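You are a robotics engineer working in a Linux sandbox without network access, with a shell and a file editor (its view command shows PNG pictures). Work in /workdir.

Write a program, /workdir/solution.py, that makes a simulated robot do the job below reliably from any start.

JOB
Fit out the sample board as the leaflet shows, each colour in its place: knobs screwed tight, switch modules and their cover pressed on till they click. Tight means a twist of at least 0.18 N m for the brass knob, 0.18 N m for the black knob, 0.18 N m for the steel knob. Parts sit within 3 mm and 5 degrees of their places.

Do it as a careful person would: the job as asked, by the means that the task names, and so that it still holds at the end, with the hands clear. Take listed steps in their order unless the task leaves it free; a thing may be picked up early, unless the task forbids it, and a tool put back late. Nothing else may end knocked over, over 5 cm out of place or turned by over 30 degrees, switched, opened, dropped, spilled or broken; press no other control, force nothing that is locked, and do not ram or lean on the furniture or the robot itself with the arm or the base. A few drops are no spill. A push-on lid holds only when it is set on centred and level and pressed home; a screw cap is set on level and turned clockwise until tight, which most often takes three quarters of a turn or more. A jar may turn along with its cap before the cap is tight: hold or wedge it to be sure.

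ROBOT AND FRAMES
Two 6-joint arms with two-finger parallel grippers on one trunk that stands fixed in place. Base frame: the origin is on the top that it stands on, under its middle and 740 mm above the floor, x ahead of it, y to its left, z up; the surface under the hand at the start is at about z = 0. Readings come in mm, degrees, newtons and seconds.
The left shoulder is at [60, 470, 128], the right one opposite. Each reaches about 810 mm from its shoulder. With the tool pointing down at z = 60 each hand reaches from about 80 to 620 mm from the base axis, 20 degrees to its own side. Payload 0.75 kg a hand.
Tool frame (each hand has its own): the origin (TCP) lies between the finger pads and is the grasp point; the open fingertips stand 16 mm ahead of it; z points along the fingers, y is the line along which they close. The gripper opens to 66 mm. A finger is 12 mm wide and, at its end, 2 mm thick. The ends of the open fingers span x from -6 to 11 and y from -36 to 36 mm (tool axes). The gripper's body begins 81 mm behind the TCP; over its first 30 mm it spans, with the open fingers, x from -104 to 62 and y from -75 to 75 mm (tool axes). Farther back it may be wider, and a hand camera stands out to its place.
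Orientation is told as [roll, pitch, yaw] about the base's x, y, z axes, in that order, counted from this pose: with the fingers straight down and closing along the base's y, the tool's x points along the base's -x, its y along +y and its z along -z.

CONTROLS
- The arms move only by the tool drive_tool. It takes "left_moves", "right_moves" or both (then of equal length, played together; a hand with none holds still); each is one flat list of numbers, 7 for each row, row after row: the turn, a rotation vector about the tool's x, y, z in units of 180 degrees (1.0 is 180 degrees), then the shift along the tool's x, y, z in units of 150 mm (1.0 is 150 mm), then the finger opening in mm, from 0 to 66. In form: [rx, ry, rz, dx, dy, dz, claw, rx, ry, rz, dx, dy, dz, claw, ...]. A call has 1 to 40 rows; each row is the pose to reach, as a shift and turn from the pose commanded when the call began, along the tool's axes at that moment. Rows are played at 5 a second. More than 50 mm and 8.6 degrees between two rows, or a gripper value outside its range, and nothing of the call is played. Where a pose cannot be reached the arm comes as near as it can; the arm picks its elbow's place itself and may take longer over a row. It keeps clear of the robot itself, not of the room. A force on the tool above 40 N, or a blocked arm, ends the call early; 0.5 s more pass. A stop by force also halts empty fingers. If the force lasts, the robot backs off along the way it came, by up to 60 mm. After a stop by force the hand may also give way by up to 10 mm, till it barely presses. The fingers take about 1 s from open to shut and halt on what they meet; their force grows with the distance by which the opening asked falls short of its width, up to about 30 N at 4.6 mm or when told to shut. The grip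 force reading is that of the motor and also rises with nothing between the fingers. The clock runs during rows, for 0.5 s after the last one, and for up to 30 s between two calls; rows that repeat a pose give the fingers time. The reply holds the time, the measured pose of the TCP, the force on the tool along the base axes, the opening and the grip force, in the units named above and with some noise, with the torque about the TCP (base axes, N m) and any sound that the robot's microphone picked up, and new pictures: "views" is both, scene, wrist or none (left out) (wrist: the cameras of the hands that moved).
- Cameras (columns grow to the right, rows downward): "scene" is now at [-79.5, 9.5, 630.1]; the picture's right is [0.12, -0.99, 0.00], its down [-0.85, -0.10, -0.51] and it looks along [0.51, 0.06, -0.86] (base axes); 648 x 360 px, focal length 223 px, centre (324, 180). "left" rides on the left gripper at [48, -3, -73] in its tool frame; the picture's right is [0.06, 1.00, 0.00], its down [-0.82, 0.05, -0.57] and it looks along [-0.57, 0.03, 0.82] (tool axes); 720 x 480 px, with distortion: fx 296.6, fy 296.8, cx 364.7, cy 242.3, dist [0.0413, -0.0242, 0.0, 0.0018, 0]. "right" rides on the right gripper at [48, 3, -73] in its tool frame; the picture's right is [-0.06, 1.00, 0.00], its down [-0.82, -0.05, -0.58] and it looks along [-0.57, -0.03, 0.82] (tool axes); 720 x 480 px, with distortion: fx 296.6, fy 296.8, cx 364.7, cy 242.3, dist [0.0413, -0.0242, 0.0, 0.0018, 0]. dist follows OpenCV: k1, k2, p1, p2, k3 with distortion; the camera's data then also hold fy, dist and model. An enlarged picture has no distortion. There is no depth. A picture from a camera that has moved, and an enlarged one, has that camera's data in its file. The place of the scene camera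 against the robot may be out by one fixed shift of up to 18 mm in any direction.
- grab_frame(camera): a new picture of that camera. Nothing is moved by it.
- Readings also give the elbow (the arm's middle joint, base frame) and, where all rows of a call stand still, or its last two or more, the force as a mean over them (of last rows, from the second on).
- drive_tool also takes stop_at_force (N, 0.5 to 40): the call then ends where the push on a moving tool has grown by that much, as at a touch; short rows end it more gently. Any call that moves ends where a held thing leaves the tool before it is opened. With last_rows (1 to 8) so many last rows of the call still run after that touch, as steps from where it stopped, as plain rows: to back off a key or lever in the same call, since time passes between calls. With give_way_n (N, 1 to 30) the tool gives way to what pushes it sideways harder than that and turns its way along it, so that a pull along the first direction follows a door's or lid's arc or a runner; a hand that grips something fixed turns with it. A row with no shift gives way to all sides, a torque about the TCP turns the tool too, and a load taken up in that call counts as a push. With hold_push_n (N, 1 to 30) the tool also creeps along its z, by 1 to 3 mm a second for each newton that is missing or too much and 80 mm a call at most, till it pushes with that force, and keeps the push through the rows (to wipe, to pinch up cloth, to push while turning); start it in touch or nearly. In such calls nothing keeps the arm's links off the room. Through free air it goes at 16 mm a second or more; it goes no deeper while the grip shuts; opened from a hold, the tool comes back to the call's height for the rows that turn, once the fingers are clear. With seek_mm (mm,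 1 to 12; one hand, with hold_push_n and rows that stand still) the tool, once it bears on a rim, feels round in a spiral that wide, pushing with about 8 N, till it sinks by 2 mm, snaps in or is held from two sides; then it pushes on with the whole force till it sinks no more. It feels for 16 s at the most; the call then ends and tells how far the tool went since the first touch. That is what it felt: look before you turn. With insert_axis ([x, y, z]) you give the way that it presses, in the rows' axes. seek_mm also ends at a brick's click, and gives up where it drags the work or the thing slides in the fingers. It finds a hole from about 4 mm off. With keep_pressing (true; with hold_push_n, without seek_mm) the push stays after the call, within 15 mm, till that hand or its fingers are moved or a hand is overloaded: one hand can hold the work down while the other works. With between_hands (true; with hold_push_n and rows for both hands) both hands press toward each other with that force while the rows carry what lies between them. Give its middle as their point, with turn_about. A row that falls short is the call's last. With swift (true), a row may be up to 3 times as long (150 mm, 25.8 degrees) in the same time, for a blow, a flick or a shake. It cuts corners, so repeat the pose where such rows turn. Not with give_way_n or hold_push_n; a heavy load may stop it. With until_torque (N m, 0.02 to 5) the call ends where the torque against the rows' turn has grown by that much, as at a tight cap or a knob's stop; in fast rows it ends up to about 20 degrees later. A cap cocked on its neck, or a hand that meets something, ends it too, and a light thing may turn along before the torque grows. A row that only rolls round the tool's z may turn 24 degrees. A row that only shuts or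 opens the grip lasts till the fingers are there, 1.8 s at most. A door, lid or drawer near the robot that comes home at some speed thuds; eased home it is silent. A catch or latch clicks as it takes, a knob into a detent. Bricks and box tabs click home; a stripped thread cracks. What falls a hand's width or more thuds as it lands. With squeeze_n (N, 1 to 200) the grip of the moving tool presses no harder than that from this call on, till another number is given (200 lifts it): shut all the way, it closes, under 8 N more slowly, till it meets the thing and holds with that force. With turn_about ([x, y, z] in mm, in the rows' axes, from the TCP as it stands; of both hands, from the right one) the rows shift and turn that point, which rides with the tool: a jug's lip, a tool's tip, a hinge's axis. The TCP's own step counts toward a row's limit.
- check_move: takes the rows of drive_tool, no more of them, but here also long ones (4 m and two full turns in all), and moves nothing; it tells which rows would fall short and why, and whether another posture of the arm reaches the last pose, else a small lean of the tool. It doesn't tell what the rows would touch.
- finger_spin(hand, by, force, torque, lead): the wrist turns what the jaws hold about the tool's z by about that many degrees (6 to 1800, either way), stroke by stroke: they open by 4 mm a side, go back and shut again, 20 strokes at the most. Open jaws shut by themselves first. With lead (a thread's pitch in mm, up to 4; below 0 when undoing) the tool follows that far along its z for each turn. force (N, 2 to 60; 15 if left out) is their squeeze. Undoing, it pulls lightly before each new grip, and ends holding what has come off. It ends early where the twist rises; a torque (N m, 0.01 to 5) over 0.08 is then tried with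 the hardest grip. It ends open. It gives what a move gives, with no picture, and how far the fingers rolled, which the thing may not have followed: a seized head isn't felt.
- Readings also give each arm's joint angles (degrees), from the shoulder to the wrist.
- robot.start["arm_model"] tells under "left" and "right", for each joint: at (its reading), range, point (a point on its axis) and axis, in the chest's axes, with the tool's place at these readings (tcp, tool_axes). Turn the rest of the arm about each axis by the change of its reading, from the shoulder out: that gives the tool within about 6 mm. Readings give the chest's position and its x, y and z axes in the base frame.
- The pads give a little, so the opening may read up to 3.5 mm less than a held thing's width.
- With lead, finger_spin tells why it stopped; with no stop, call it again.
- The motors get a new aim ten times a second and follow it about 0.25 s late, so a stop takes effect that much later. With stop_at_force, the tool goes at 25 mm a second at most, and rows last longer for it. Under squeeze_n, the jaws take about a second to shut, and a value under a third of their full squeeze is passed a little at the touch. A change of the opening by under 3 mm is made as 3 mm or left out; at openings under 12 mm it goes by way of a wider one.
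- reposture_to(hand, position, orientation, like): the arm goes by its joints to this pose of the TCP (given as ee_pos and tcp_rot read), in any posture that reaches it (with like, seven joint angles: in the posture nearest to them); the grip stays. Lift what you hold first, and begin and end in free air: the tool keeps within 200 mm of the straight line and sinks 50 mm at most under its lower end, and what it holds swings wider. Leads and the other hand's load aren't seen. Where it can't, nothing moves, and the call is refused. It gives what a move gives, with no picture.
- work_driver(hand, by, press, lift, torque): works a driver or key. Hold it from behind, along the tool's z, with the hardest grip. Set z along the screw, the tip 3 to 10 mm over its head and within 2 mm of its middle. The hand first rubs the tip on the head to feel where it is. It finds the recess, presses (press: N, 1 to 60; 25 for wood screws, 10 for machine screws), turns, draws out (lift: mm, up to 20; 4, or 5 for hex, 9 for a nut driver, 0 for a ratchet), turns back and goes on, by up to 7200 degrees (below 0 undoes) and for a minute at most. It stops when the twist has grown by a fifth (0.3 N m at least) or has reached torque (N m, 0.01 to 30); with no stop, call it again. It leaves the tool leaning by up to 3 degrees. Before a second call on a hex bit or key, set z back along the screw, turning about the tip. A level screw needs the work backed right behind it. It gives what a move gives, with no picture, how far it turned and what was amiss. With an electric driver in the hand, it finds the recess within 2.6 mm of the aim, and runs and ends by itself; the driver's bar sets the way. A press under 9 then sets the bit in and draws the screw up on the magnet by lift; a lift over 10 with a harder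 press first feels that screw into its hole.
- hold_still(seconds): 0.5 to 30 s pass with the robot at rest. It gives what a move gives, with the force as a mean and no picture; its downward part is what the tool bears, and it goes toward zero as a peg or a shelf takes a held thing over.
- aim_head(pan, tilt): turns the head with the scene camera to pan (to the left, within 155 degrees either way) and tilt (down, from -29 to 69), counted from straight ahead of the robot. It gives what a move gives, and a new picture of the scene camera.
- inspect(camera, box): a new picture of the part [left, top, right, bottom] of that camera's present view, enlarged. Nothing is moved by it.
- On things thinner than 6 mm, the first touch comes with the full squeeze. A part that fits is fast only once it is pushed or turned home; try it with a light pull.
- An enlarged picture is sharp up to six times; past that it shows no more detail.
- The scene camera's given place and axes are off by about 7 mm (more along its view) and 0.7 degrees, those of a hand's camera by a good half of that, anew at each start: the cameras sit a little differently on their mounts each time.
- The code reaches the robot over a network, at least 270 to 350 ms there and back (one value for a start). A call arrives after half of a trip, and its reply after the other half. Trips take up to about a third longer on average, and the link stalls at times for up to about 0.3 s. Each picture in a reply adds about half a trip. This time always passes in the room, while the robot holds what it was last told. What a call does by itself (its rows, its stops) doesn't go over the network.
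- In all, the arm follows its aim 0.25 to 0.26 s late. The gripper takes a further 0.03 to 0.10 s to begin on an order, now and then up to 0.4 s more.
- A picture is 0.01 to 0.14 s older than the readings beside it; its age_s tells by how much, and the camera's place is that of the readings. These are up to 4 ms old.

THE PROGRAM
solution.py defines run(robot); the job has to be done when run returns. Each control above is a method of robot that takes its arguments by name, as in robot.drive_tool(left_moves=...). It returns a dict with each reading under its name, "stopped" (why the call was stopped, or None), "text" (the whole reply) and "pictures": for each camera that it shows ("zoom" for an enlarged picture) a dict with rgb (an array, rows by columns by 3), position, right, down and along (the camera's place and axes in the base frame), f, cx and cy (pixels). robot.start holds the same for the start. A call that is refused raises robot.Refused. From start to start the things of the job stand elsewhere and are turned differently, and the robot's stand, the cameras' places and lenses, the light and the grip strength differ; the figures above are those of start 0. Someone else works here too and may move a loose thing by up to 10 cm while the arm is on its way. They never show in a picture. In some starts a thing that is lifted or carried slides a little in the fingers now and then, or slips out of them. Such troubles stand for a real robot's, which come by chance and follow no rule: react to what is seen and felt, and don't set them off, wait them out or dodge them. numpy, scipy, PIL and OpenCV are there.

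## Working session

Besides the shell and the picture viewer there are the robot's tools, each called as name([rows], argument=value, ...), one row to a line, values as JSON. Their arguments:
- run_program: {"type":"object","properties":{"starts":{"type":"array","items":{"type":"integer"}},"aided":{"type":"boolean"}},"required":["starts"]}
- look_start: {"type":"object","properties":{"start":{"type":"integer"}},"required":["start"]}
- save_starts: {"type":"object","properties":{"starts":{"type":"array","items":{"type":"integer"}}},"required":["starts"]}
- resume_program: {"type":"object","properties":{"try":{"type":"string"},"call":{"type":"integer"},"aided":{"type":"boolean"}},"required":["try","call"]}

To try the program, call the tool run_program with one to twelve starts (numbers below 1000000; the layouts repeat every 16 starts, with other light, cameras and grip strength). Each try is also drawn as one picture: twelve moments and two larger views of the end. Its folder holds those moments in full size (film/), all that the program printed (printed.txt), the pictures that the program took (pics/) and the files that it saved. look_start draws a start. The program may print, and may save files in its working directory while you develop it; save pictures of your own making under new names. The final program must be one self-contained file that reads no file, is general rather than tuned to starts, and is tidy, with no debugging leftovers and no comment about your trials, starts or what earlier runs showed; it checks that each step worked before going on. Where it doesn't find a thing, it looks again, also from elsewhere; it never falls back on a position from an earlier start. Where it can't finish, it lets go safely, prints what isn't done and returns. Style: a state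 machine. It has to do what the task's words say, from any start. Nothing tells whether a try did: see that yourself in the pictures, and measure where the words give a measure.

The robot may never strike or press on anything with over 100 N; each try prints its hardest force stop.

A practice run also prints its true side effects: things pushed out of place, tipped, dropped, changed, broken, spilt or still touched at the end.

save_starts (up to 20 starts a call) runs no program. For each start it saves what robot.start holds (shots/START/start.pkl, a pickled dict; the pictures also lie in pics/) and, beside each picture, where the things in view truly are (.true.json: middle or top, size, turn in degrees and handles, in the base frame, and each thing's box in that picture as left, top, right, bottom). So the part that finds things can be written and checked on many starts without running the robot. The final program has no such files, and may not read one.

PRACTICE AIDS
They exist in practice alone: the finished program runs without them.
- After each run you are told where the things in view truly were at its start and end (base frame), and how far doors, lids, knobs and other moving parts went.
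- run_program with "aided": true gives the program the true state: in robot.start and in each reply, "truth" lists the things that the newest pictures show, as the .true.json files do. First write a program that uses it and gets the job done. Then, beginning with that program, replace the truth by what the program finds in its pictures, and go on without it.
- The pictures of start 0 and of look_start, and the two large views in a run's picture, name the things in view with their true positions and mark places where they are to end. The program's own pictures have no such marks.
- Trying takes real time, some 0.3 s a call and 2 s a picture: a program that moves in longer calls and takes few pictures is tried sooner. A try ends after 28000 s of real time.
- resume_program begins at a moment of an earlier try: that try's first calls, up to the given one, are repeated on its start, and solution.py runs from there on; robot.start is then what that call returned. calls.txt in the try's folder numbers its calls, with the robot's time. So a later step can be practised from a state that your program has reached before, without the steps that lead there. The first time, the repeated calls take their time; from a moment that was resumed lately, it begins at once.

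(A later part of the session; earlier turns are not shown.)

```bash
cd /workdir && cat src/g_arm.py src/h_plan.py
```

```text
# ---------------------------------------------------------------------------------------------
# The arms
# ---------------------------------------------------------------------------------------------

class Setback(Exception):
    """A step did not work out."""


class Link:
    """The robot, with its newest readings and the number of clicks that it has heard."""

    def __init__(self, robot):
        self.robot, self.last, self.clicks = robot, robot.start, 0

    def call(self, name, **arguments):
        try:
            reply = getattr(self.robot, name)(**arguments)
        except self.robot.Refused as refusal:
            raise Setback(f"{name} was refused: {refusal}") from refusal
        if "left_ee_pos" in reply:
            self.last = reply
        self.clicks += any(word in str(reply.get("heard")) for word in ("snap", "click"))
        return reply


class Arm:
    """One arm. Joint values are those that the motors report; hand poses are the true ones on the table.

    The joints are soft and stick, so each is aimed beyond its goal by what friction and weight hold back.
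    """

    UPPER, BEND, FOREARM, WRIST, SHOULDER_HEIGHT = 305.92, 11.22, 300.0, 199.75, 128.0
    LOWEST = np.array([-170, -100, 18, -170, -100, -170])
    HIGHEST = np.array([170, 66, 170, 170, 122, 170])
    STIFFNESS = np.array([3900, 3900, 4500, 1400, 1400, 700])  # N mm for each degree
    CLOSE_ENOUGH = np.array([0.02, 0.03, 0.03, 0.12, 0.12, 0.2])
    LEARNING = np.array([0.7, 0.7, 0.7, 0.3, 0.3, 0.4])

    def __init__(self, link, side):
        self.link, self.side = link, side
        self.sign = 1 if side == "left" else -1
        self.shoulder = np.r_[SHOULDERS[side], self.SHOULDER_HEIGHT]
        self.nominal_mount = inverse(self.reading) @ camera_pose(link.last["pictures"][side])
        self.mount = self.nominal_mount
        self.set_errors(np.zeros(18))
        self.aim, self.way, self.trim = self.joints, np.ones(6), np.zeros((2, 6))
        self.claw = WIDE_OPEN
        self.load = self.held = self.width = None
        self.lost_aim, self.parked = True, False

    # Kinematics

    def set_errors(self, errors):
        self.errors, self.base, self.tool = errors, twist(errors[6:12]), twist(errors[12:18])

    def chain(self, joints):
        """Pose of the tool, and places of elbow and wrist, of an ideal arm."""
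        swing, upper, lower = np.radians([joints[0], joints[1] + self.BEND, joints[1] + joints[2]])
        ahead = np.array([math.cos(swing), math.sin(swing), 0])
        elbow = self.shoulder + self.UPPER * (ahead * math.sin(upper) + UP * math.cos(upper))
        wrist = elbow + self.FOREARM * (ahead * math.sin(lower) + UP * math.cos(lower))
        pose = (turn_z(joints[0]) @ turn_y(joints[1] + joints[2]) @ turn_z(joints[3]) @ turn_y(joints[4])
                @ turn_z(joints[5]))
        pose[:3, 3] = wrist + self.WRIST * pose[:3, 2]
        return pose, elbow, wrist

    def fold(self, radius, height):
        """Shoulder and elbow angles that bring the wrist there, or as near as it gets."""
        cosine = (radius ** 2 + height ** 2 - self.UPPER ** 2 - self.FOREARM ** 2) / (2 * self.UPPER * self.FOREARM)
        bend = math.acos(np.clip(cosine, -1, 1))
        upper = math.atan2(radius, height) - math.atan2(math.sin(bend), self.UPPER / self.FOREARM + math.cos(bend))
        return math.degrees(upper) - self.BEND, math.degrees(bend) + self.BEND

    def unchain(self, pose):
        x, y, z = pose[:3, 3] - self.WRIST * pose[:3, 2] - self.shoulder
        swing, (shoulder, elbow) = math.degrees(math.atan2(y, x)), self.fold(math.hypot(x, y), z)
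        rest = (turn_z(swing) @ turn_y(shoulder + elbow))[:3, :3].T @ pose[:3, :3]
        return np.r_[swing, shoulder, elbow, np.degrees([math.atan2(rest[1, 2], rest[0, 2]), math.acos(rest[2, 2]),
                                                         math.atan2(rest[2, 1], -rest[2, 0])])]

    def hand_at(self, joints):
        return self.base @ self.chain(joints + self.errors[:6])[0] @ self.tool

    def solve(self, hand):
        """The joint values for a pose of the hand, or None if it is out of reach."""
        ideal = self.unchain(inverse(self.base) @ hand @ inverse(self.tool))
        joints = ideal - self.errors[:6]
        joints[5] = wrap(joints[5])
        inside = (joints >= self.LOWEST).all() and (joints <= self.HIGHEST).all() and ideal[2] > self.BEND + 5
        return joints if inside and abs(joints[3]) < 80 else None

    def need(self, hand):
        joints = self.solve(hand)
        if joints is None:
            raise Setback(f"a pose is out of the {self.side} hand's reach")
        return joints

    def to_polar(self, joints):
        x, y, z = self.chain(joints)[2] - self.shoulder
        return np.array([joints[0], math.hypot(x, y), z, joints[3], joints[1] + joints[2] + joints[4], joints[5]])

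    def from_polar(self, polar):
        shoulder, elbow = self.fold(polar[1], polar[2])
        return np.array([polar[0], shoulder, elbow, polar[3], polar[4] - shoulder - elbow, polar[5]])

    # Readings

    @property
    def reading(self):
        last = self.link.last
        turn = Rotation.from_euler("xyz", last[self.side + "_tcp_rot"], degrees=True).as_matrix()
        return frame(turn, last[self.side + "_ee_pos"]) @ FLIP

    @property
    def joints(self):
        return self.unchain(self.reading)

    @property
    def hand(self):
        return self.hand_at(self.joints)

    @property
    def opening(self):
        return self.link.last[self.side + "_gripper_width"]

    @property
    def resistance(self):
        """The torque against a clockwise turn of the hand, in N m."""
        return -float(np.dot(self.link.last[self.side + "_ft_torque"], self.reading[:3, 2]))

    @property
    def force(self):
        return np.array(self.link.last[self.side + "_contact_force"])

    def holds(self, width):
        return abs(self.opening - width + 1.2) < 3.5

    def picture(self):
        return self.link.call("grab_frame", camera=self.side)["pictures"][self.side]

    def look(self):
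        self.play([self.aim] * 2)
        view = View(self.picture(), self.hand @ self.mount)
        mask_fingers(view, self.hand, self.opening)
        return view

    # Moving

    def lead(self, joints, way):
        """How far ahead of each joint its aim has to be while it turns one way or the other."""
        reach = self.to_polar(joints)[1] / 1000
        rising = np.array([0.3, 0.14 - 0.97 * reach, -0.1, 0.12, 0.14, 0.33]) + self.trim[0]
        falling = np.array([-0.3, 0.57 - 5.17 * reach, -1.1, -0.12, -0.14, -0.33]) + self.trim[1]
        return np.where(way > 0, rising, np.where(way < 0, falling, (rising + falling) / 2))

    def flex(self, joints, force):
        """The further lead that makes the hand push with a force, given along the base axes."""
        here = self.chain(joints)[0][:3, 3]
        levers = np.array([self.chain(joints + 0.01 * axis)[0][:3, 3] - here for axis in np.eye(6)]) * 100
        return np.degrees(levers @ force) / self.STIFFNESS

    def rows(self, aims, start):
        origin, rows = inverse(self.chain(start)[0]), []
        for aim in aims:
            move = untwist(origin @ self.chain(aim)[0])
            rows += [float(value) for value in (*move[3:] / 180, *move[:3] / 150, self.claw)]
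        return {self.side + "_moves": rows}

    def play(self, aims, **options):
        """Sends aims to the motors, cut into rows that the robot accepts."""
        steps = [self.aim]
        for aim in aims:
            move, change = offset(self.chain(aim)[0], self.chain(steps[-1])[0]), np.abs(aim - steps[-1])
            turn = max(np.linalg.norm(move[3:]), change[5]) / (8 if change[:5].any() or options else 20)
            steps += list(np.linspace(steps[-1], aim, 2 + int(max(np.linalg.norm(move[:3]) / 45, turn)))[1:])
        self.parked = False
        for chunk in np.array_split(steps[1:], 1 + (len(steps) - 2) // 40):
            reply = self.link.call("drive_tool", views="none", **self.rows(chunk, self.aim), **options)
            self.aim = chunk[-1]
            trouble = reply["stopped"] or ("out of reach" in reply["text"] and "a row fell short")
            if trouble:
                self.forget_aim()
                if options and "torque" in trouble:
                    break
                raise Setback(f"the {self.side} arm was stopped: {trouble}")
        if self.load is not None and not self.holds(self.width):
            raise Setback(f"the {self.load.name} slipped out")
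        return reply

    def roll(self, angle, rest=0, **options):
        """Turns the last joint alone, clockwise as seen from behind the hand."""
        self.way[5] = np.sign(angle)
        return self.play([self.aim + [0, 0, 0, 0, 0, angle]] * (1 + rest), **options)

    def relax(self):
        """Stops pushing, pulling and twisting."""
        self.play([self.joints + self.lead(self.joints, np.zeros(6))])

    def forget_aim(self):
        """After a move that the robot ended or steered itself, the aim is known only roughly."""
        self.aim, self.lost_aim = self.joints + self.lead(self.joints, np.zeros(6)), True

    def restore_aim(self):
        """Makes the aim known again by naming a pose outright. Needs free air."""
        if self.lost_aim:
            self.aim = self.joints + self.lead(self.joints, np.zeros(6))
            self.reposture(self.aim, like=self.link.last[self.side + "_joint angles"])

    def reposture(self, joints, **options):
        pose = self.chain(joints)[0]
        angles = Rotation.from_matrix((pose @ FLIP)[:3, :3]).as_euler("xyz", degrees=True)
        reply = self.link.call("reposture_to", hand=self.side, position=pose[:3, 3].tolist(),
                               orientation=angles.tolist(), **options)
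        self.aim, self.lost_aim = joints, False
        if reply["stopped"]:
            self.forget_aim()
            raise Setback(f"the {self.side} arm was stopped: {reply['stopped']}")

    def follow(self, path, push=0.0, rest=2, learn=True):
        """Runs through a path of joint values, pushing down with some force."""
        aims, before = [], self.joints
        moved = np.zeros(6, bool)
        for joints in path:
            turning = np.abs(joints - before) > self.CLOSE_ENOUGH
            self.way = np.where(turning, np.sign(joints - before), self.way)
            before, moved = np.where(turning, joints, before), moved | turning
            aim = joints + self.lead(joints, self.way)
            aims.append(aim + self.flex(joints, -push * UP) if push else np.where(moved, aim, self.aim))
        reply = self.play(aims + aims[-1:] * rest)
        if learn and not push:
            change = self.LEARNING * moved * np.clip(path[-1] - self.joints, -1, 1)
            self.trim = np.clip(self.trim + [change * (self.way > 0), change * (self.way < 0)], -2, 2)
        return reply

    def glide(self, start, end, pace):
        """A path that starts and ends gently and covers pace mm a row at most."""
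        first, last = self.to_polar(start), self.to_polar(end)
        change = np.abs(last - first)
        length = math.hypot(math.radians(change[0]) * max(first[1], last[1]), change[1], change[2]) + 3 * change[3:5].sum()
        turn = abs(last[5] - first[5] - last[0] + first[0]) + change[3:5].sum()
        count = int(max(length / pace, turn / 7)) + 2
        speeds = np.minimum(np.minimum(np.arange(count) + 1, count - np.arange(count)), 2.5)
        return [self.from_polar(first + share * (last - first)) for share in np.cumsum(speeds) / speeds.sum()]

    def move(self, hand, pace=12.0, **options):
        return self.follow(self.glide(self.joints, self.need(hand), pace), **options)

    def within_reach(self, hand):
        """That pose, or one drawn in toward the shoulder just as far as it takes."""
        inward = unit(self.shoulder - hand[:3, 3]) * [1, 1, 0]
        for distance in range(0, 240, 4):
            joints = self.solve(shift(*(distance * inward)) @ hand)
            if joints is not None and joints[2] > self.LOWEST[2] + 2:
                return shift(*(distance * inward)) @ hand
        return hand

    def settle(self, hand, within_mm, within_degrees=1.0, tries=4, sag=None):
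        """Corrects the hand's pose by the readings until the fingertips are close enough to where they belong."""
        tips = shift(z=FINGERTIP + 8)
        for attempt in range(tries + 1):
            error = offset(self.hand @ tips, hand @ tips)
            dbg('   settle', attempt, error, self.need(hand) - self.joints)
            if (math.hypot(*error[:2]) < within_mm and abs(error[2]) < (sag or within_mm)
                    and np.abs(error[3:]).max() < within_degrees):
                return True
            if attempt < tries:
                self.move(hand, 8.0)
        return False

    def grip(self, opening, rows=4):
        self.claw = float(np.clip(opening, 0, WIDE_OPEN))
        return self.play([self.aim] * rows)

    # Keeping clear

    def gaps(self, path, blocks, opening=None, load=None):
        """For each block, how near the fingers with their load come to it, and how near the rest of the arm."""
        front = finger_points(self.claw if opening is None else opening)
        if load is not None:
            front = np.vstack([front, load])
        hands = [self.hand_at(joints) for joints in path]
        forearms = np.vstack([np.linspace(*self.chain(joints)[1:], 8) for joints in path])
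        front, body = (np.vstack([carry(hand, points) for hand in hands]) for points in (front, BODY_POINTS))
        return np.array([[block.distance(front).min(),
                          min(block.distance(body).min(), block.distance(forearms).min() - 45)] for block in blocks])

    def load_points(self):
        if self.load is None:
            return None
        length, width, height = self.load.shape.size
        return carry(self.held, grid(np.linspace(-length / 2, length / 2, 2 + int(length / 14)),
                                     np.linspace(-width / 2, width / 2, 2 + int(width / 14)), [0, height]))

    def travel(self, end, blocks):
        """Goes to the joint values end on the lowest route that keeps clear of the blocks."""
        start, load = self.joints, self.load_points()
        wanted = np.minimum(np.minimum(self.gaps([start], blocks, load=load), self.gaps([end], blocks, load=load)) - 2,
                            [16, 25])
        first, last = self.to_polar(start), self.to_polar(end)
        best = None
        routes = grid([0, 40, 80, 130, 190], [0, 10, 25, 45, 80, 130])
        for drawn_in, rise in [(None, None), *routes[np.argsort(routes @ [1, 1 if load is None else 4])]]:
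            stops = [start]
            for polar in () if rise is None else (first, last):
                level = max(first[2], last[2]) + rise
                radius = min(polar[1], max(first[1], last[1]) - drawn_in, math.sqrt(600 ** 2 - level ** 2))
                stops.append(self.from_polar(np.r_[polar[0], max(radius, min(polar[1], 230)), level, polar[3:]]))
            stops.append(end)
            legs = [(a, b) for a, b in zip(stops, stops[1:]) if np.abs(a - b).max() > 0.05] or [(start, end)]
            probe = [joints for a, b in legs for joints in self.glide(a, b, 15)]
            short = (wanted - self.gaps(probe, blocks, load=load)).max()
            if best is None or short < best[0]:
                best = short, legs
            if short <= 0:
                break
        dbg('  travel', self.side, 'short', best[0], len(best[1]), drawn_in, rise)
        if best[0] > 12:
            raise Setback(f"no clear route for the {self.side} hand")
        pace = 34 if load is None else 24
        self.follow([joints for a, b in best[1] for joints in self.glide(a, b, pace)])

    def accepts(self, hands):
        """Whether the robot itself finds these poses in reach, one after the other, with a little room to spare."""
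        around = [self.solve(shift(x, y) @ hand) for hand in hands for x, y in grid([-4, 4], [-4, 4])]
        way = self.glide(self.joints, self.need(hands[0]), 80)
        path = way[::1 + len(way) // 24] + [joints for joints in around if joints is not None]
        return "fall short" not in self.link.call("check_move", **self.rows(path, self.aim))["text"]


# ---------------------------------------------------------------------------------------------
# Choosing grasps
# ---------------------------------------------------------------------------------------------

HOVER = 45.0
MOST_LEAN = 42.0
TABLE_BLOCK = Block(shift(300, 0, -100), (3000, 3000, 100))
POLE_BLOCKS = [Block(shift(*POLE), (108, 108, 12)), Block(shift(*POLE), (76, 76, 60)),
               Block(shift(*POLE) @ turn_y(-9), (50, 50, 600))]
BASE_BLOCKS = [Block(planar(*shoulder, 0, yaw), size) for shoulder in SHOULDERS.values() for yaw in (0, 45, 90, 135)
               for size in ((215, 89, 20), (140, 58, 105))]


def upright_grip(shape):
    """The hand's pose in a part's frame when it holds the part from straight above."""
    return shift(z=shape.height - shape.grip_depth + FINGERTIP) @ FLIP


class Grasp:
    """A way to take a part. grip is the hand's pose in the part's frame, and hold is that once the pads have aligned it."""

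    def __init__(self, arm, shape, spin, lean, aside, spare):
        self.arm, self.spin, self.lean = arm, spin, lean
        self.width = shape.size[0 if spin % 180 else 1]
        self.opening = min(self.width + spare, WIDE_OPEN)
        pads = shift(z=shape.height - shape.grip_depth + 5)
        place, pitch = turn_z(spin) @ shift(*aside) @ pads, turn_y(lean[1]) @ inverse(pads) @ upright_grip(shape)
        self.grip, self.hold = place @ turn_x(lean[0]) @ pitch, place @ pitch

    def hand(self, pose, back=0.0):
        return pose @ self.grip @ shift(z=-back)

    def rests(self, shape, spot):
        """Poses in which it can leave the part on a spot: upright if it can, else a quarter turn nearer to that."""
        steep = max(0.0, abs(self.lean[1]) - MOST_LEAN)
        if steep > 13 and spot[2, 3] > 0:
            return []
        turns, steep = ((0, 180, 90, 270), steep) if steep <= 13 else (range(0, 360, 60), max(90.0, steep + 12))
        pose = turn_y(-math.copysign(steep, self.lean[1])) @ turn_z(-self.spin) @ inverse(shape.middle)
        return [spot @ planar(0, 0, -carry(pose, shape.hull)[:, 2].min(), turn) @ pose for turn in turns]


def awkwardness(arm, hands, opening, blocks):
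    """How tight or strained a straight approach is; None if it cannot be done."""
    path = [arm.solve(hand) for hand in hands]
    if any(joints is None for joints in path) or np.ptp([joints[5] for joints in path]) > 90:
        return None
    near = [block for block in blocks if block.distance(hands[0][:3, 3]) < 330]
    gaps = arm.gaps(path, near + [TABLE_BLOCK], opening)
    fingers, body = gaps[:-1, 0].min(initial=99), gaps[:, 1].min()
    if fingers < 0.5 or body < 6 or gaps[-1, 0] < 1:
        return None
    stretch = max(0.0, 42 - min(joints[2] for joints in path))
    wound = max(0.0, abs(path[0][5]) - 150)
    return 3 * max(0.0, 7 - fingers) + 0.7 * max(0.0, 30 - body) + 0.5 * stretch + 0.4 * wound


def leans_for(shape, pose):
    """The rolls and pitches against a part with which a hand may take it to a stopover."""
    if tilt_of(pose) > TOPPLED:
        return [(0, side * pitch) for side in (-1, 1) for pitch in (30, 38, 46, 54, 70, 90, 128, 136, 144)]
    rolls = {KNOB: (0,), COVER: (-4, 0, 4), MODULE: (-16, -8, 0, 8, 16)}.get(shape, (-8, 0, 8))
    return [(roll, pitch) for roll in rolls for pitch in range(-30, 31, 10) if roll or pitch]


def ranked_grasps(arm, shape, pose, blocks, leans):
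    """The grasps that an arm can make on a part, with their costs, the best first."""
    spins = range(0, 360, 20 if shape is KNOB else 90 if shape in (STONE, MODULE) else 180)
    variants = [(0, (0, 0, 0), 16), (6, (0, 0, 0), 9), (10, (0, 0, 3), 12), (14, (0, 0, -3), 12)]
    variants += [(16, (side * shape.size[0] / 5, 0, 0), 12) for side in (-1, 1) if shape is not KNOB]
    found = []
    for spin in spins:
        for lean in leans:
            for penalty, aside, spare in variants:
                grasp = Grasp(arm, shape, spin, lean, aside, spare)
                hand = grasp.hand(pose)
                if (grasp.opening < grasp.width + 8 or tilt_of(hand @ FLIP) > MOST_LEAN + 8 or arm.solve(hand) is None
                        or abs(hand[2, 1]) > (0.65 if tilt_of(pose) < TOPPLED else 0.3)):
                    break
                cost = awkwardness(arm, [grasp.hand(pose, back) for back in (0, 15, HOVER)], grasp.opening, blocks)
                if cost is not None:
                    heading = abs(wrap(yaw_of(hand @ FLIP)))
                    found.append((cost + penalty + 1.5 * abs(lean[0]) + 0.4 * abs(lean[1]) + heading / 60, grasp))
                    if cost < 6:
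                        break
    return sorted(found, key=lambda pair: pair[0])
```

```bash
cd /workdir && cat src/i_shop.py src/j_plan.py
```

```text
# ---------------------------------------------------------------------------------------------
# The workshop
# ---------------------------------------------------------------------------------------------

PARK = (300.0, 520.0, 280.0)
PROUD = {KNOB: 4.5, MODULE: 1.0, COVER: 1.0}


class Workshop:
    """What is known of the table, and the ways to look at it."""

    def __init__(self, robot):
        self.link = Link(robot)
        self.arms = [Arm(self.link, side) for side in ("left", "right")]
        self.parts = parts_in_order()
        self.board = self.leaflet = self.scene_error = self.table = self.table_before = None

    def blocks(self, without=None):
        """Everything that a hand has to keep clear of."""
        fittings = [Block(self.board @ shift(DOOR_ROW + HOLE_X, y, BOARD_TOP), (7, 7, STUD_TOP - BOARD_TOP))
                    for y in COLUMNS[:3]] + [Block(self.board @ shift(DOOR_ROW, COLUMNS[3]), (94, 46, FRAME_TOP))]
        parts = [Block(self.pose_of(part), part.shape.size) for part in self.parts
                 if part is not without and (part.placed or part.pose is not None)]
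        return [board_block(self.board), *fittings, *parts, *leaflet_blocks(self.leaflet), *POLE_BLOCKS, *BASE_BLOCKS]

    def other(self, arm):
        return self.arms[arm is self.arms[0]]

    def pose_of(self, part):
        return self.board @ part.place if part.placed else part.pose

    def board_edges(self, board, without=None):
        """The edges of the board and of the parts in it, and the blocks that hide some of them."""
        placed = [part for part in self.parts if part.placed and part is not without]
        tops = [part.shape.edges.only(part.shape.edges.point[:, 2] > part.shape.height - 0.5).moved(part.place, 0.4)
                for part in placed if part.shape is not KNOB]
        blocks = [block for part in placed for block in solid_blocks(part.shape, board @ part.place, -3.2)]
        blocks += [Block(part.pose, part.shape.size) for part in self.parts
                   if not part.placed and part.pose is not None and part is not without]
        return Edges.join([BOARD_EDGES] + tops), blocks

    # The scene camera

    def scene_view(self, picture):
        return View(picture, (np.eye(4) if self.scene_error is None else self.scene_error) @ camera_pose(picture))

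    def zoom(self, overview, point, share):
        """An enlarged view about a point; share tells its half width as a share of the focal length."""
        size = np.array(overview.rgb.shape[1::-1])
        half = np.minimum(share * overview.focal[0] / size[0], 0.5) * size
        middle = np.clip(overview.pixels(np.array(point, float)), half, size - half)
        box = [int(value) for value in (*(middle - half), *(middle + half))]
        return self.scene_view(self.link.call("inspect", camera="scene", box=box)["pictures"]["zoom"])

    def scene_views(self):
        """An overview and six enlarged tiles of the table."""
        overview = self.scene_view(self.link.call("grab_frame", camera="scene")["pictures"]["scene"])
        return [overview] + [self.zoom(overview, (x, y, 10), share)
                             for x, share in ((560, 0.40), (330, 0.48), (90, 0.56)) for y in (310, -310)]

    def board_blocks(self):
        return [board_block(self.board)] + [Block(self.pose_of(part), part.shape.size)
                                            for part in self.parts if part.placed]

    def survey_board(self, views):
        """Finds the board. The first time, that also tells how the scene camera is off."""
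        edges, _ = self.board_edges(np.eye(4))
        first = self.scene_error is None
        sigma = [30, 30, 12, 1, 1, 4] if first else [30, 30, 0.5, 0.1, 0.1, 4]
        if self.board is not None:
            fit = refine(views[1:], edges, self.board, self.board, sigma, (4, 3, 2, 1.5))
            change = offset(fit.pose, self.board)
            dbg('survey board still', change, fit.support)
            if fit.support > 0.6 and np.linalg.norm(change[:2]) < 3.5 and abs(change[5]) < 1:
                return
        fit = find_board(TableMap(views), edges, sigma)
        dbg('survey board', untwist(fit.pose), fit.support)
        if fit.support < 0.45:
            raise Setback("the board is not to be seen")
        self.board = levelled(fit.pose, 0)
        if first:
            self.scene_error = self.board @ inverse(fit.pose)
            for view in views:
                view.pose = self.scene_error @ view.pose

    def survey(self):
        """Parks both arms and finds the board, the leaflet and the parts that stand on the table."""
        for arm in self.arms:
            self.park(arm)
        views = self.scene_views()
        self.survey_board(views)
        self.leaflet = find_leaflet(views, self.leaflet)
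        self.table, masks = TableMap(views), self.board_blocks()
        loose = [part for part in self.parts if not part.placed]
        found = sight_parts(self.table, loose, masks, masks[:1] + leaflet_blocks(self.leaflet))
        for part in loose:
            if part.pose is not None:
                part.last_seen = part.pose
            part.pose = found[part].pose if part in found and not part.astray else None
            if part not in found or part.last_seen is None or np.linalg.norm(offset(found[part].pose, part.last_seen)[:2]) > 5: dbg('  ', part.name, part in found and (untwist(found[part].pose)[[0, 1, 5]], found[part].score))

    def explained(self):
        return leaflet_blocks(self.leaflet) + [Block(part.pose, part.shape.size) for part in self.parts
                                               if not part.placed and part.pose is not None]

    # The hand cameras

    def fit_mounts(self):
        for arm in self.arms:
            pictures, openings = [], []
            for opening in (26.0, WIDE_OPEN):
                arm.grip(opening, 6)
                pictures.append(arm.picture())
                openings.append(arm.opening)
            mount, support = fit_mount(pictures, openings, arm.nominal_mount)
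            dbg('mount', arm.side, untwist(mount @ inverse(arm.nominal_mount)), support)
            if support < 0.5:
                raise Setback(f"the {arm.side} fingers are not to be made out")
            arm.mount = mount

    def lookout(self, arm, pose):
        """Joint values for a hand that looks down from a pose, or from nearer its shoulder; None if there are none."""
        for _ in range(9):
            joints = arm.solve(pose)
            if (joints is not None and joints[2] > 40 and arm.gaps([joints], self.blocks(), WIDE_OPEN).min() > 25
                    and arm.accepts([pose])):
                return joints
            pose = shift(*(-20 * unit(pose[:2, 3] - arm.shoulder[:2]))) @ pose
        return None

    def calibration_poses(self, arm):
        """Poses from which a hand sees much of the board, from different sides and distances."""
        toward = unit(self.board[:2, 3] - arm.shoulder[:2])
        heading = math.degrees(math.atan2(toward[1], toward[0]))
        spots = [(-70, 70, 170, 0), (-70, 0, 100, 25), (-80, 130, 95, -25), (30, 130, 105, -85), (50, 90, 125, -125)]
        poses = [self.board @ planar(x, arm.sign * y, z, arm.sign * yaw) @ FLIP for x, y, z, yaw in spots]
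        poses.append(planar(*(arm.shoulder[:2] + 270 * toward), 150, heading) @ turn_y(-12) @ FLIP)
        return [joints for joints in (self.lookout(arm, pose) for pose in poses) if joints is not None]

    def views_of(self, arm, spot):
        """Looks at a spot from several sides with one hand's camera."""
        toward, views = spot[:2] - arm.shoulder[:2], []
        heading = math.degrees(math.atan2(toward[1], toward[0]))
        self.park(self.other(arm))
        arm.claw = WIDE_OPEN
        for turn, height in ((-60, 75), (0, 110), (60, 75), (130, 90), (-130, 90)):
            joints = self.lookout(arm, planar(*spot[:2], spot[2] + height, heading + turn) @ shift(-15) @ FLIP)
            if joints is not None and len(views) < 3:
                arm.travel(joints, self.blocks() + [Block(shift(*spot[:2]), (90, 90, spot[2] + 25))])
                views.append(arm.look())
        return views

    def calibrate(self):
        """Learns, from views of the board, how each hand's true pose differs from its readings."""
        shots, board = [], self.board
        for arm in self.arms:
            for joints in self.calibration_poses(arm):
                arm.travel(joints, self.blocks())
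                view, known = arm.look(), sum(shot[0] is arm for shot in shots)
                if known:
                    moves, blur, sigma = grid(span(18, 2), span(18, 2), span(10, 5), span(3, 1.5)), 4, [15, 15, 15, 3, 3, 3]
                else:
                    moves, blur, sigma = grid(span(48, 4), span(48, 4), span(24, 8), span(9, 3)), 7, [30, 30, 30, 6, 6, 6]
                fit = locate(view, BOARD_EDGES, board, sigma, moves, blur, keep=3 if known else 8)
                dbg('cal', arm.side, untwist(inverse(board) @ fit.pose), fit.support, fit.count, fit.spread(sigma))
                dbg_fit('cal', view, BOARD_EDGES, fit.pose)
                if fit.support > 0.7 and fit.count > 80:
                    shots.append((arm, arm.joints, inverse(fit.pose) @ arm.hand))
                    board = self.fit_errors(shots)
            if sum(shot[0] is arm for shot in shots) < 3:
                raise Setback(f"the {arm.side} hand does not see the board well enough")
            self.park(arm)
        change = board @ inverse(self.board)
        self.board, self.scene_error = board, change @ self.scene_error
        self.leaflet = None if self.leaflet is None else change @ self.leaflet
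        for part in self.parts:
            part.pose = None if part.pose is None else change @ part.pose

    def fit_errors(self, shots):
        """Fits the board's place and each arm's errors to hand poses that were measured against the board."""
        usual = np.r_[[3.0] * 6, 1.5, 1.5, 1.5, 0.15, 0.15, 0.15, 0.7, 0.4, 1.0, 0.25, 0.25, 0.25]

        def residuals(values):
            board, errors = self.board @ planar(values[0], values[1], 0, values[2]), []
            for index, arm in enumerate(self.arms):
                arm.set_errors(values[3 + 18 * index:21 + 18 * index])
            for arm, joints, hand in shots:
                ahead = shift(z=hand[2, 3] - BOARD_TOP)
                errors.append(offset(arm.hand_at(joints) @ ahead, board @ hand @ ahead) / [.6, .6, .6, .15, .15, .15])
            return np.r_[np.concatenate(errors), values / np.r_[12, 12, 0.7, usual, usual]]

        values = least_squares(residuals, np.zeros(39), loss="soft_l1", f_scale=2.0).x
        dbg('   errors', values[:3], shots[-1][0].errors, np.abs(residuals(values)[:6 * len(shots)]).max())
        residuals(values)
        return self.board @ planar(values[0], values[1], 0, values[2])

    def park(self, arm):
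        if not arm.parked:
            joints = arm.unchain(shift(PARK[0], arm.sign * PARK[1], PARK[2]) @ FLIP)
            if self.board is None:
                arm.reposture(joints)
            else:
                arm.travel(joints, self.blocks())
            arm.parked = True

    def hiding(self, part, pose):
        """The things near a pose that may hide some of a part that lies there."""
        low = carry(pose, part.shape.hull)[:, 2].min()
        return [block for block in self.blocks(part) if block.distance(pose[:3, 3]) < 120
                and block.pose[2, 3] + block.half[2] > low + 8]

    def see_part(self, view, part, reach):
        """Fits a part that lies within reach of where it is thought to."""
        shape, pose, near = part.shape, part.pose, self.hiding(part, part.pose)
        about = shift(*(pose @ shape.middle)[:3, 3])
        edges, level = part.edges_at(pose).moved(inverse(about) @ pose), tilt_of(pose) < 2.5
        moves = grid(span(reach, 1.5), span(reach, 1.5), [0], span(15, 3) if shape.period or not level else [0])
        sigma = [10, 10, 1.0, 0.4, 0.4, 10] if level else [10, 10, 1.5, 2, 2, 10]
        fit = locate(view, edges, about, sigma, moves, 3.5, near)
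        dbg('  see', part.name, untwist(inverse(about) @ fit.pose), fit.support, fit.strength, fit.count)
        dbg_fit('part', view, edges, fit.pose, near)
        fit.pose = fit.pose @ inverse(about) @ pose
        return fit

    def see_held(self, view, arm):
        """Updates where the part sits between the fingers; tells if it could be made out."""
        part, prior = arm.load, arm.hand @ arm.held
        edges = part.edges if tilt_of(arm.held @ FLIP) < 35 else part.wire
        fit = fit_held(View(view.picture, view.pose), edges, arm.hand, prior, edges is not KNOB_OUTLINE)
        dbg('  held', 'change', untwist(inverse(arm.hand) @ fit.pose @ inverse(arm.held)), fit.support, fit.strength, fit.count)
        dbg_fit('held', view, edges, fit.pose)
        if fit.support > 0.45:
            arm.held = inverse(arm.hand) @ fit.pose
        return fit.support > 0.45

    def see_board(self, view, arm, prior, about, without=None):
        """The board's pose as this arm would have it near the point about (in the board's frame)."""
        edges, blocks = self.board_edges(prior, without)
        if arm.load is not None:
            blocks += solid_blocks(arm.load.shape, arm.hand @ arm.held, 2.0)
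        edges, start = edges.moved(inverse(about)), prior @ about
        edges = edges.only(np.linalg.norm(edges.point[:, :2], axis=1) < 220)
        edges = edges.only(np.bincount(edges.group, view.visible(edges.moved(start), blocks))[edges.group] >= 8)
        sigma = [1.0, 1.0, 1.0, 0.2, 0.2, 0.3]
        fit = refine([view], edges, start, start, sigma, (4, 3, 2, 1.5), blocks)
        if fit.support < 0.6 and view.visible(edges.moved(start), blocks).sum() > 40:
            sigma = [5, 5, 2, 0.3, 0.3, 1.5]
            fit = locate(view, edges, start, sigma, grid(span(8, 1), span(8, 1), span(3, 3), span(1, 1)), 3.0, blocks)
            if fit.support < 0.55 or fit.spread(sigma)[:2].max() > 0.6:
                dbg_fit('board', view, edges, start, blocks)
                raise Setback("the board is not where it was")
        dbg('  board', untwist(inverse(start) @ fit.pose), fit.support, fit.count, fit.spread(sigma))
        dbg_fit('board', view, edges, fit.pose, blocks)
        self.board = levelled(fit.pose @ inverse(about), 0)
        return fit.pose @ inverse(about)

    def in_place(self, part):
        """Whether the pose in which a part was found is that of its place."""
        error = offset(part.pose, self.board @ part.place)
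        square = part.shape is KNOB or (abs(wrap(error[5], part.shape.period)) < 4 and tilt_of(part.pose) < 3)
        return (square and math.hypot(*error[:2]) < 3 and abs(error[2]) < 2.2 + 1.3 * PROUD.get(part.shape, 0)
                and tilt_of(part.pose) < 10)

    def sits(self, view, part, board):
        """Whether a picture shows a part in its place; one that is not yet fastened stands a little proud."""
        proud = 0.0 if part.fastened else PROUD.get(part.shape, 0.0)
        expected, shape = board @ part.place @ shift(z=proud), part.shape
        edges = part.edges.only(part.edges.point[:, 2] > shape.height / 2)
        blocks = [Block(board @ other.place, other.shape.size - 2) for other in self.parts
                  if other.placed and other is not part and other.shape is not COVER]
        fit = refine([view], edges, expected, expected, [0.7, 0.7, 1 + proud / 2, 0.7, 0.7, 1], (5, 3, 2, 1.5), blocks)
        error = untwist(inverse(expected) @ fit.pose)
        if shape is KNOB:  # Its size says little about its distance, and it cannot be lower than its seat.
            ray = carry(inverse(expected), view.eye) - shape.height * UP
            error[:3] -= ray * (error[:3] @ (ray * [1, 1, 0.1])) / (ray @ (ray * [1, 1, 0.1]))
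            error[2] = max(error[2], error[2] / 2)
        dbg('  sits', part.name, error, fit.support, fit.strength, fit.count)
        dbg_fit('part', view, edges, fit.pose, blocks)
        return (fit.support > (0.45 if shape is KNOB else 0.6) and math.hypot(*error[:2]) < 2.2
                and abs(error[2]) < 2.2 + proud and np.abs(error[3:]).max() < 3)


ENTRY = {STONE: BOARD_TOP, DOOR: STUD_TOP, KNOB: STUD_TOP, MODULE: FRAME_TOP, COVER: FRAME_TOP + 5}
STRAIGHT = [(0, 0)]
DRAG = 45.0


def by_cost(ways):
    return sorted(ways, key=lambda way: way[0])


class Planner(Workshop):
    """Works out which hand takes a part, how, and where it rests the part if it needs a new grasp."""

    def place_cost(self, arm, part, spin):
        """How awkward it is for an arm to put a part in its place, gripped at the given spin."""
        grip = self.board @ part.place @ turn_z(spin) @ upright_grip(part.shape)
        hands = [shift(z=height) @ grip for height in (0, ENTRY[part.shape] + 10 - part.place[2, 3])]
        blocks = leaflet_blocks(self.leaflet) + POLE_BLOCKS
        cost = awkwardness(arm, hands, min(part.shape.size[1] + 12, WIDE_OPEN), blocks)
        if cost is None:
            return None
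        cost += 3 * max(0.0, 35 - arm.solve(hands[1])[2])
        return cost + (abs(arm.solve(grip)[5] + 50) / 20 if part.shape is KNOB else 10 if spin else 0)

    def arm_for_place(self, part, *arms):
        """The arm and the spin of its hand that suit a part's place best."""
        spins = range(-180, 180, 30) if part.shape is KNOB else (0, 180)
        ways = [(self.place_cost(arm, part, spin), arm, spin) for arm in arms or self.arms for spin in spins]
        ways = [way for way in ways if way[0] is not None]
        if not ways:
            raise Setback(f"the place of the {part.name} is out of reach")
        return by_cost(ways)[0][1:]

    def ways_to_place(self, part, pose):
        """Grasps with which an arm can take a part from pose straight to its place."""
        ways = []
        for arm in self.arms:
            costs = {spin: self.place_cost(arm, part, spin) for spin in (0, 180)}
            if any(cost is not None for cost in costs.values()):
                for cost, grasp in ranked_grasps(arm, part.shape, pose, self.blocks(part), STRAIGHT):
                    more = costs[grasp.spin if part.shape is DOOR else 0]
                    if more is not None and not (part.shape is MODULE and grasp.spin % 180):
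                        ways.append((cost + more, grasp, None))
        return by_cost(ways)

    def stopovers(self, part):
        """Level spots where a part can rest for a new grasp, as (cost, pose)."""
        blocks, radius = self.blocks(part), math.hypot(*part.shape.size[:2]) / 2
        spots = []
        if part.shape is STONE:
            spots += [(2.0, self.board @ shift(-12, (a + b) / 2, BOARD_TOP)) for a, b in zip(COLUMNS, COLUMNS[1:])]
        elif part.shape is not COVER:
            spots += [(0.0, self.board @ stone.place @ shift(z=STONE.height)) for stone in self.parts[:4] if stone.placed]
        places = grid(np.arange(120, 520, 20.0), np.arange(-400, 401, 20.0), [8.0])
        room = np.min([block.distance(places) for block in blocks], 0) - radius
        for aim in ([150, 0], [330, -300], [330, 300]):
            cost = np.linalg.norm(places[:, :2] - aim, axis=1) / 40 + np.maximum(0, 35 - room) / 2 + 1e3 * (room < 14)
            spots += [(3 + cost[i], planar(*places[i, :2], 0, yaw_of(self.board))) for i in np.argsort(cost)[:2]
                      if cost[i] < 1e3]
        return spots

    def onward_cost(self, part, pose):
        """How awkward the next grasp on a part that is left in some pose will be; None if there is none."""
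        if tilt_of(pose) < TOPPLED:
            ways = self.ways_to_place(part, levelled(pose, pose[2, 3]))
        else:
            leans = [(0, side * (tilt_of(pose) - 36)) for side in (-1, 1)]
            ways = by_cost([(cost + 60,) for arm in self.arms
                            for cost, _ in ranked_grasps(arm, part.shape, pose, self.blocks(part), leans)])
        return ways[0][0] if ways else None

    def ways_to_rest(self, part, grasp, hold, spot):
        """The poses in which a part that is held so can be left on a spot, with their costs."""
        ways, blocks = [], self.blocks(part)
        for down in grasp.rests(part.shape, spot):
            cost = awkwardness(grasp.arm, [shift(z=height) @ down @ hold for height in (0, 25)], grasp.opening, blocks)
            if cost is not None:
                ways.append((cost + 0.3 * tilt_of(down) + abs(wrap(yaw_of(down @ hold @ FLIP))) / 90, down))
        return by_cost(ways)

    def ways_by_stopover(self, part):
        """Grasps that bring a part to a spot where it can be taken anew, with the pose in which it is left there."""
        blocks, spots, ways = self.blocks(part), self.stopovers(part), []
        for arm in self.arms:
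            firsts = ranked_grasps(arm, part.shape, part.pose, blocks, STRAIGHT)[:4]
            if not firsts or firsts[0][0] > 15:
                firsts += ranked_grasps(arm, part.shape, part.pose, blocks, leans_for(part.shape, part.pose))[:8]
            for base_cost, spot in spots:
                base_cost += 20 + np.linalg.norm(spot[:2, 3] - part.pose[:2, 3]) / 150
                rests = by_cost([(base_cost + cost + more, grasp, down) for cost, grasp in firsts
                                 for more, down in self.ways_to_rest(part, grasp, grasp.hold, spot)])
                for cost, grasp, down in rests[:6 if tilt_of(part.pose) > TOPPLED else 2]:
                    onward = self.onward_cost(part, down)
                    if onward is not None:
                        ways.append((cost + onward, grasp, down))
        return by_cost(ways)

    def spots_for_load(self, grasp):
        """The poses in which an arm can leave what it holds, the nearest first."""
        arm, ways = grasp.arm, []
        for base_cost, spot in self.stopovers(arm.load):
            for cost, down in self.ways_to_rest(arm.load, grasp, inverse(arm.held), spot):
                move = offset(down, arm.hand @ arm.held)
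                ways.append((base_cost + cost + np.linalg.norm(move[:3]) / 50 + abs(move[5]) / 30, down))
        return [down for _, down in by_cost(ways)]

    def ways_to_drag(self, part):
        """Ways to draw a part into the open by the shut fingertips on its top, as (cost, arm, hand, step)."""
        blocks, hull, ways = self.blocks(part), carry(part.pose, part.shape.hull), []
        middles = np.array([block.pose[:3, 3] for block in solid_blocks(part.shape, part.pose, 0.0)])
        tops = middles + UP * (200 - 200 * np.min(
            [block.entry(middles + 200 * UP, middles, 0.0) for block in solid_blocks(part.shape, part.pose, 0.0)], 0))[:, None]
        steps = []
        for heading in range(0, 360, 30):
            step = DRAG * turn_z(heading)[:3, 0]
            rooms = np.array([[block.distance(hull + share * step).min() for block in blocks] for share in (0, 0.2, 0.5, 1)])
            if (rooms >= np.minimum(rooms[0] - 0.3, 5)).all():
                onward = self.onward_cost(part, shift(*step) @ part.pose)
                steps.append((min(onward or 150, 150) / 3 - min(rooms[-1].min(), 40) - 4 * min(rooms[1].min(), 5), step))
        for base_cost, step in by_cost(steps)[:4]:
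            for arm in self.arms:
                for top, (yaw, pitch) in itertools.product(tops, grid(range(-90, 91, 30), range(-30, 31, 15))):
                    hand = planar(*top, yaw) @ turn_y(pitch) @ shift(z=FINGERTIP) @ FLIP
                    cost = awkwardness(arm, [hand, shift(z=25) @ hand, shift(*step) @ hand], 0.0, blocks)
                    if cost is not None:
                        ways.append((base_cost + cost + top[2] + 0.3 * abs(pitch) + abs(yaw) / 30, arm, hand, step))
        return by_cost(ways)
```

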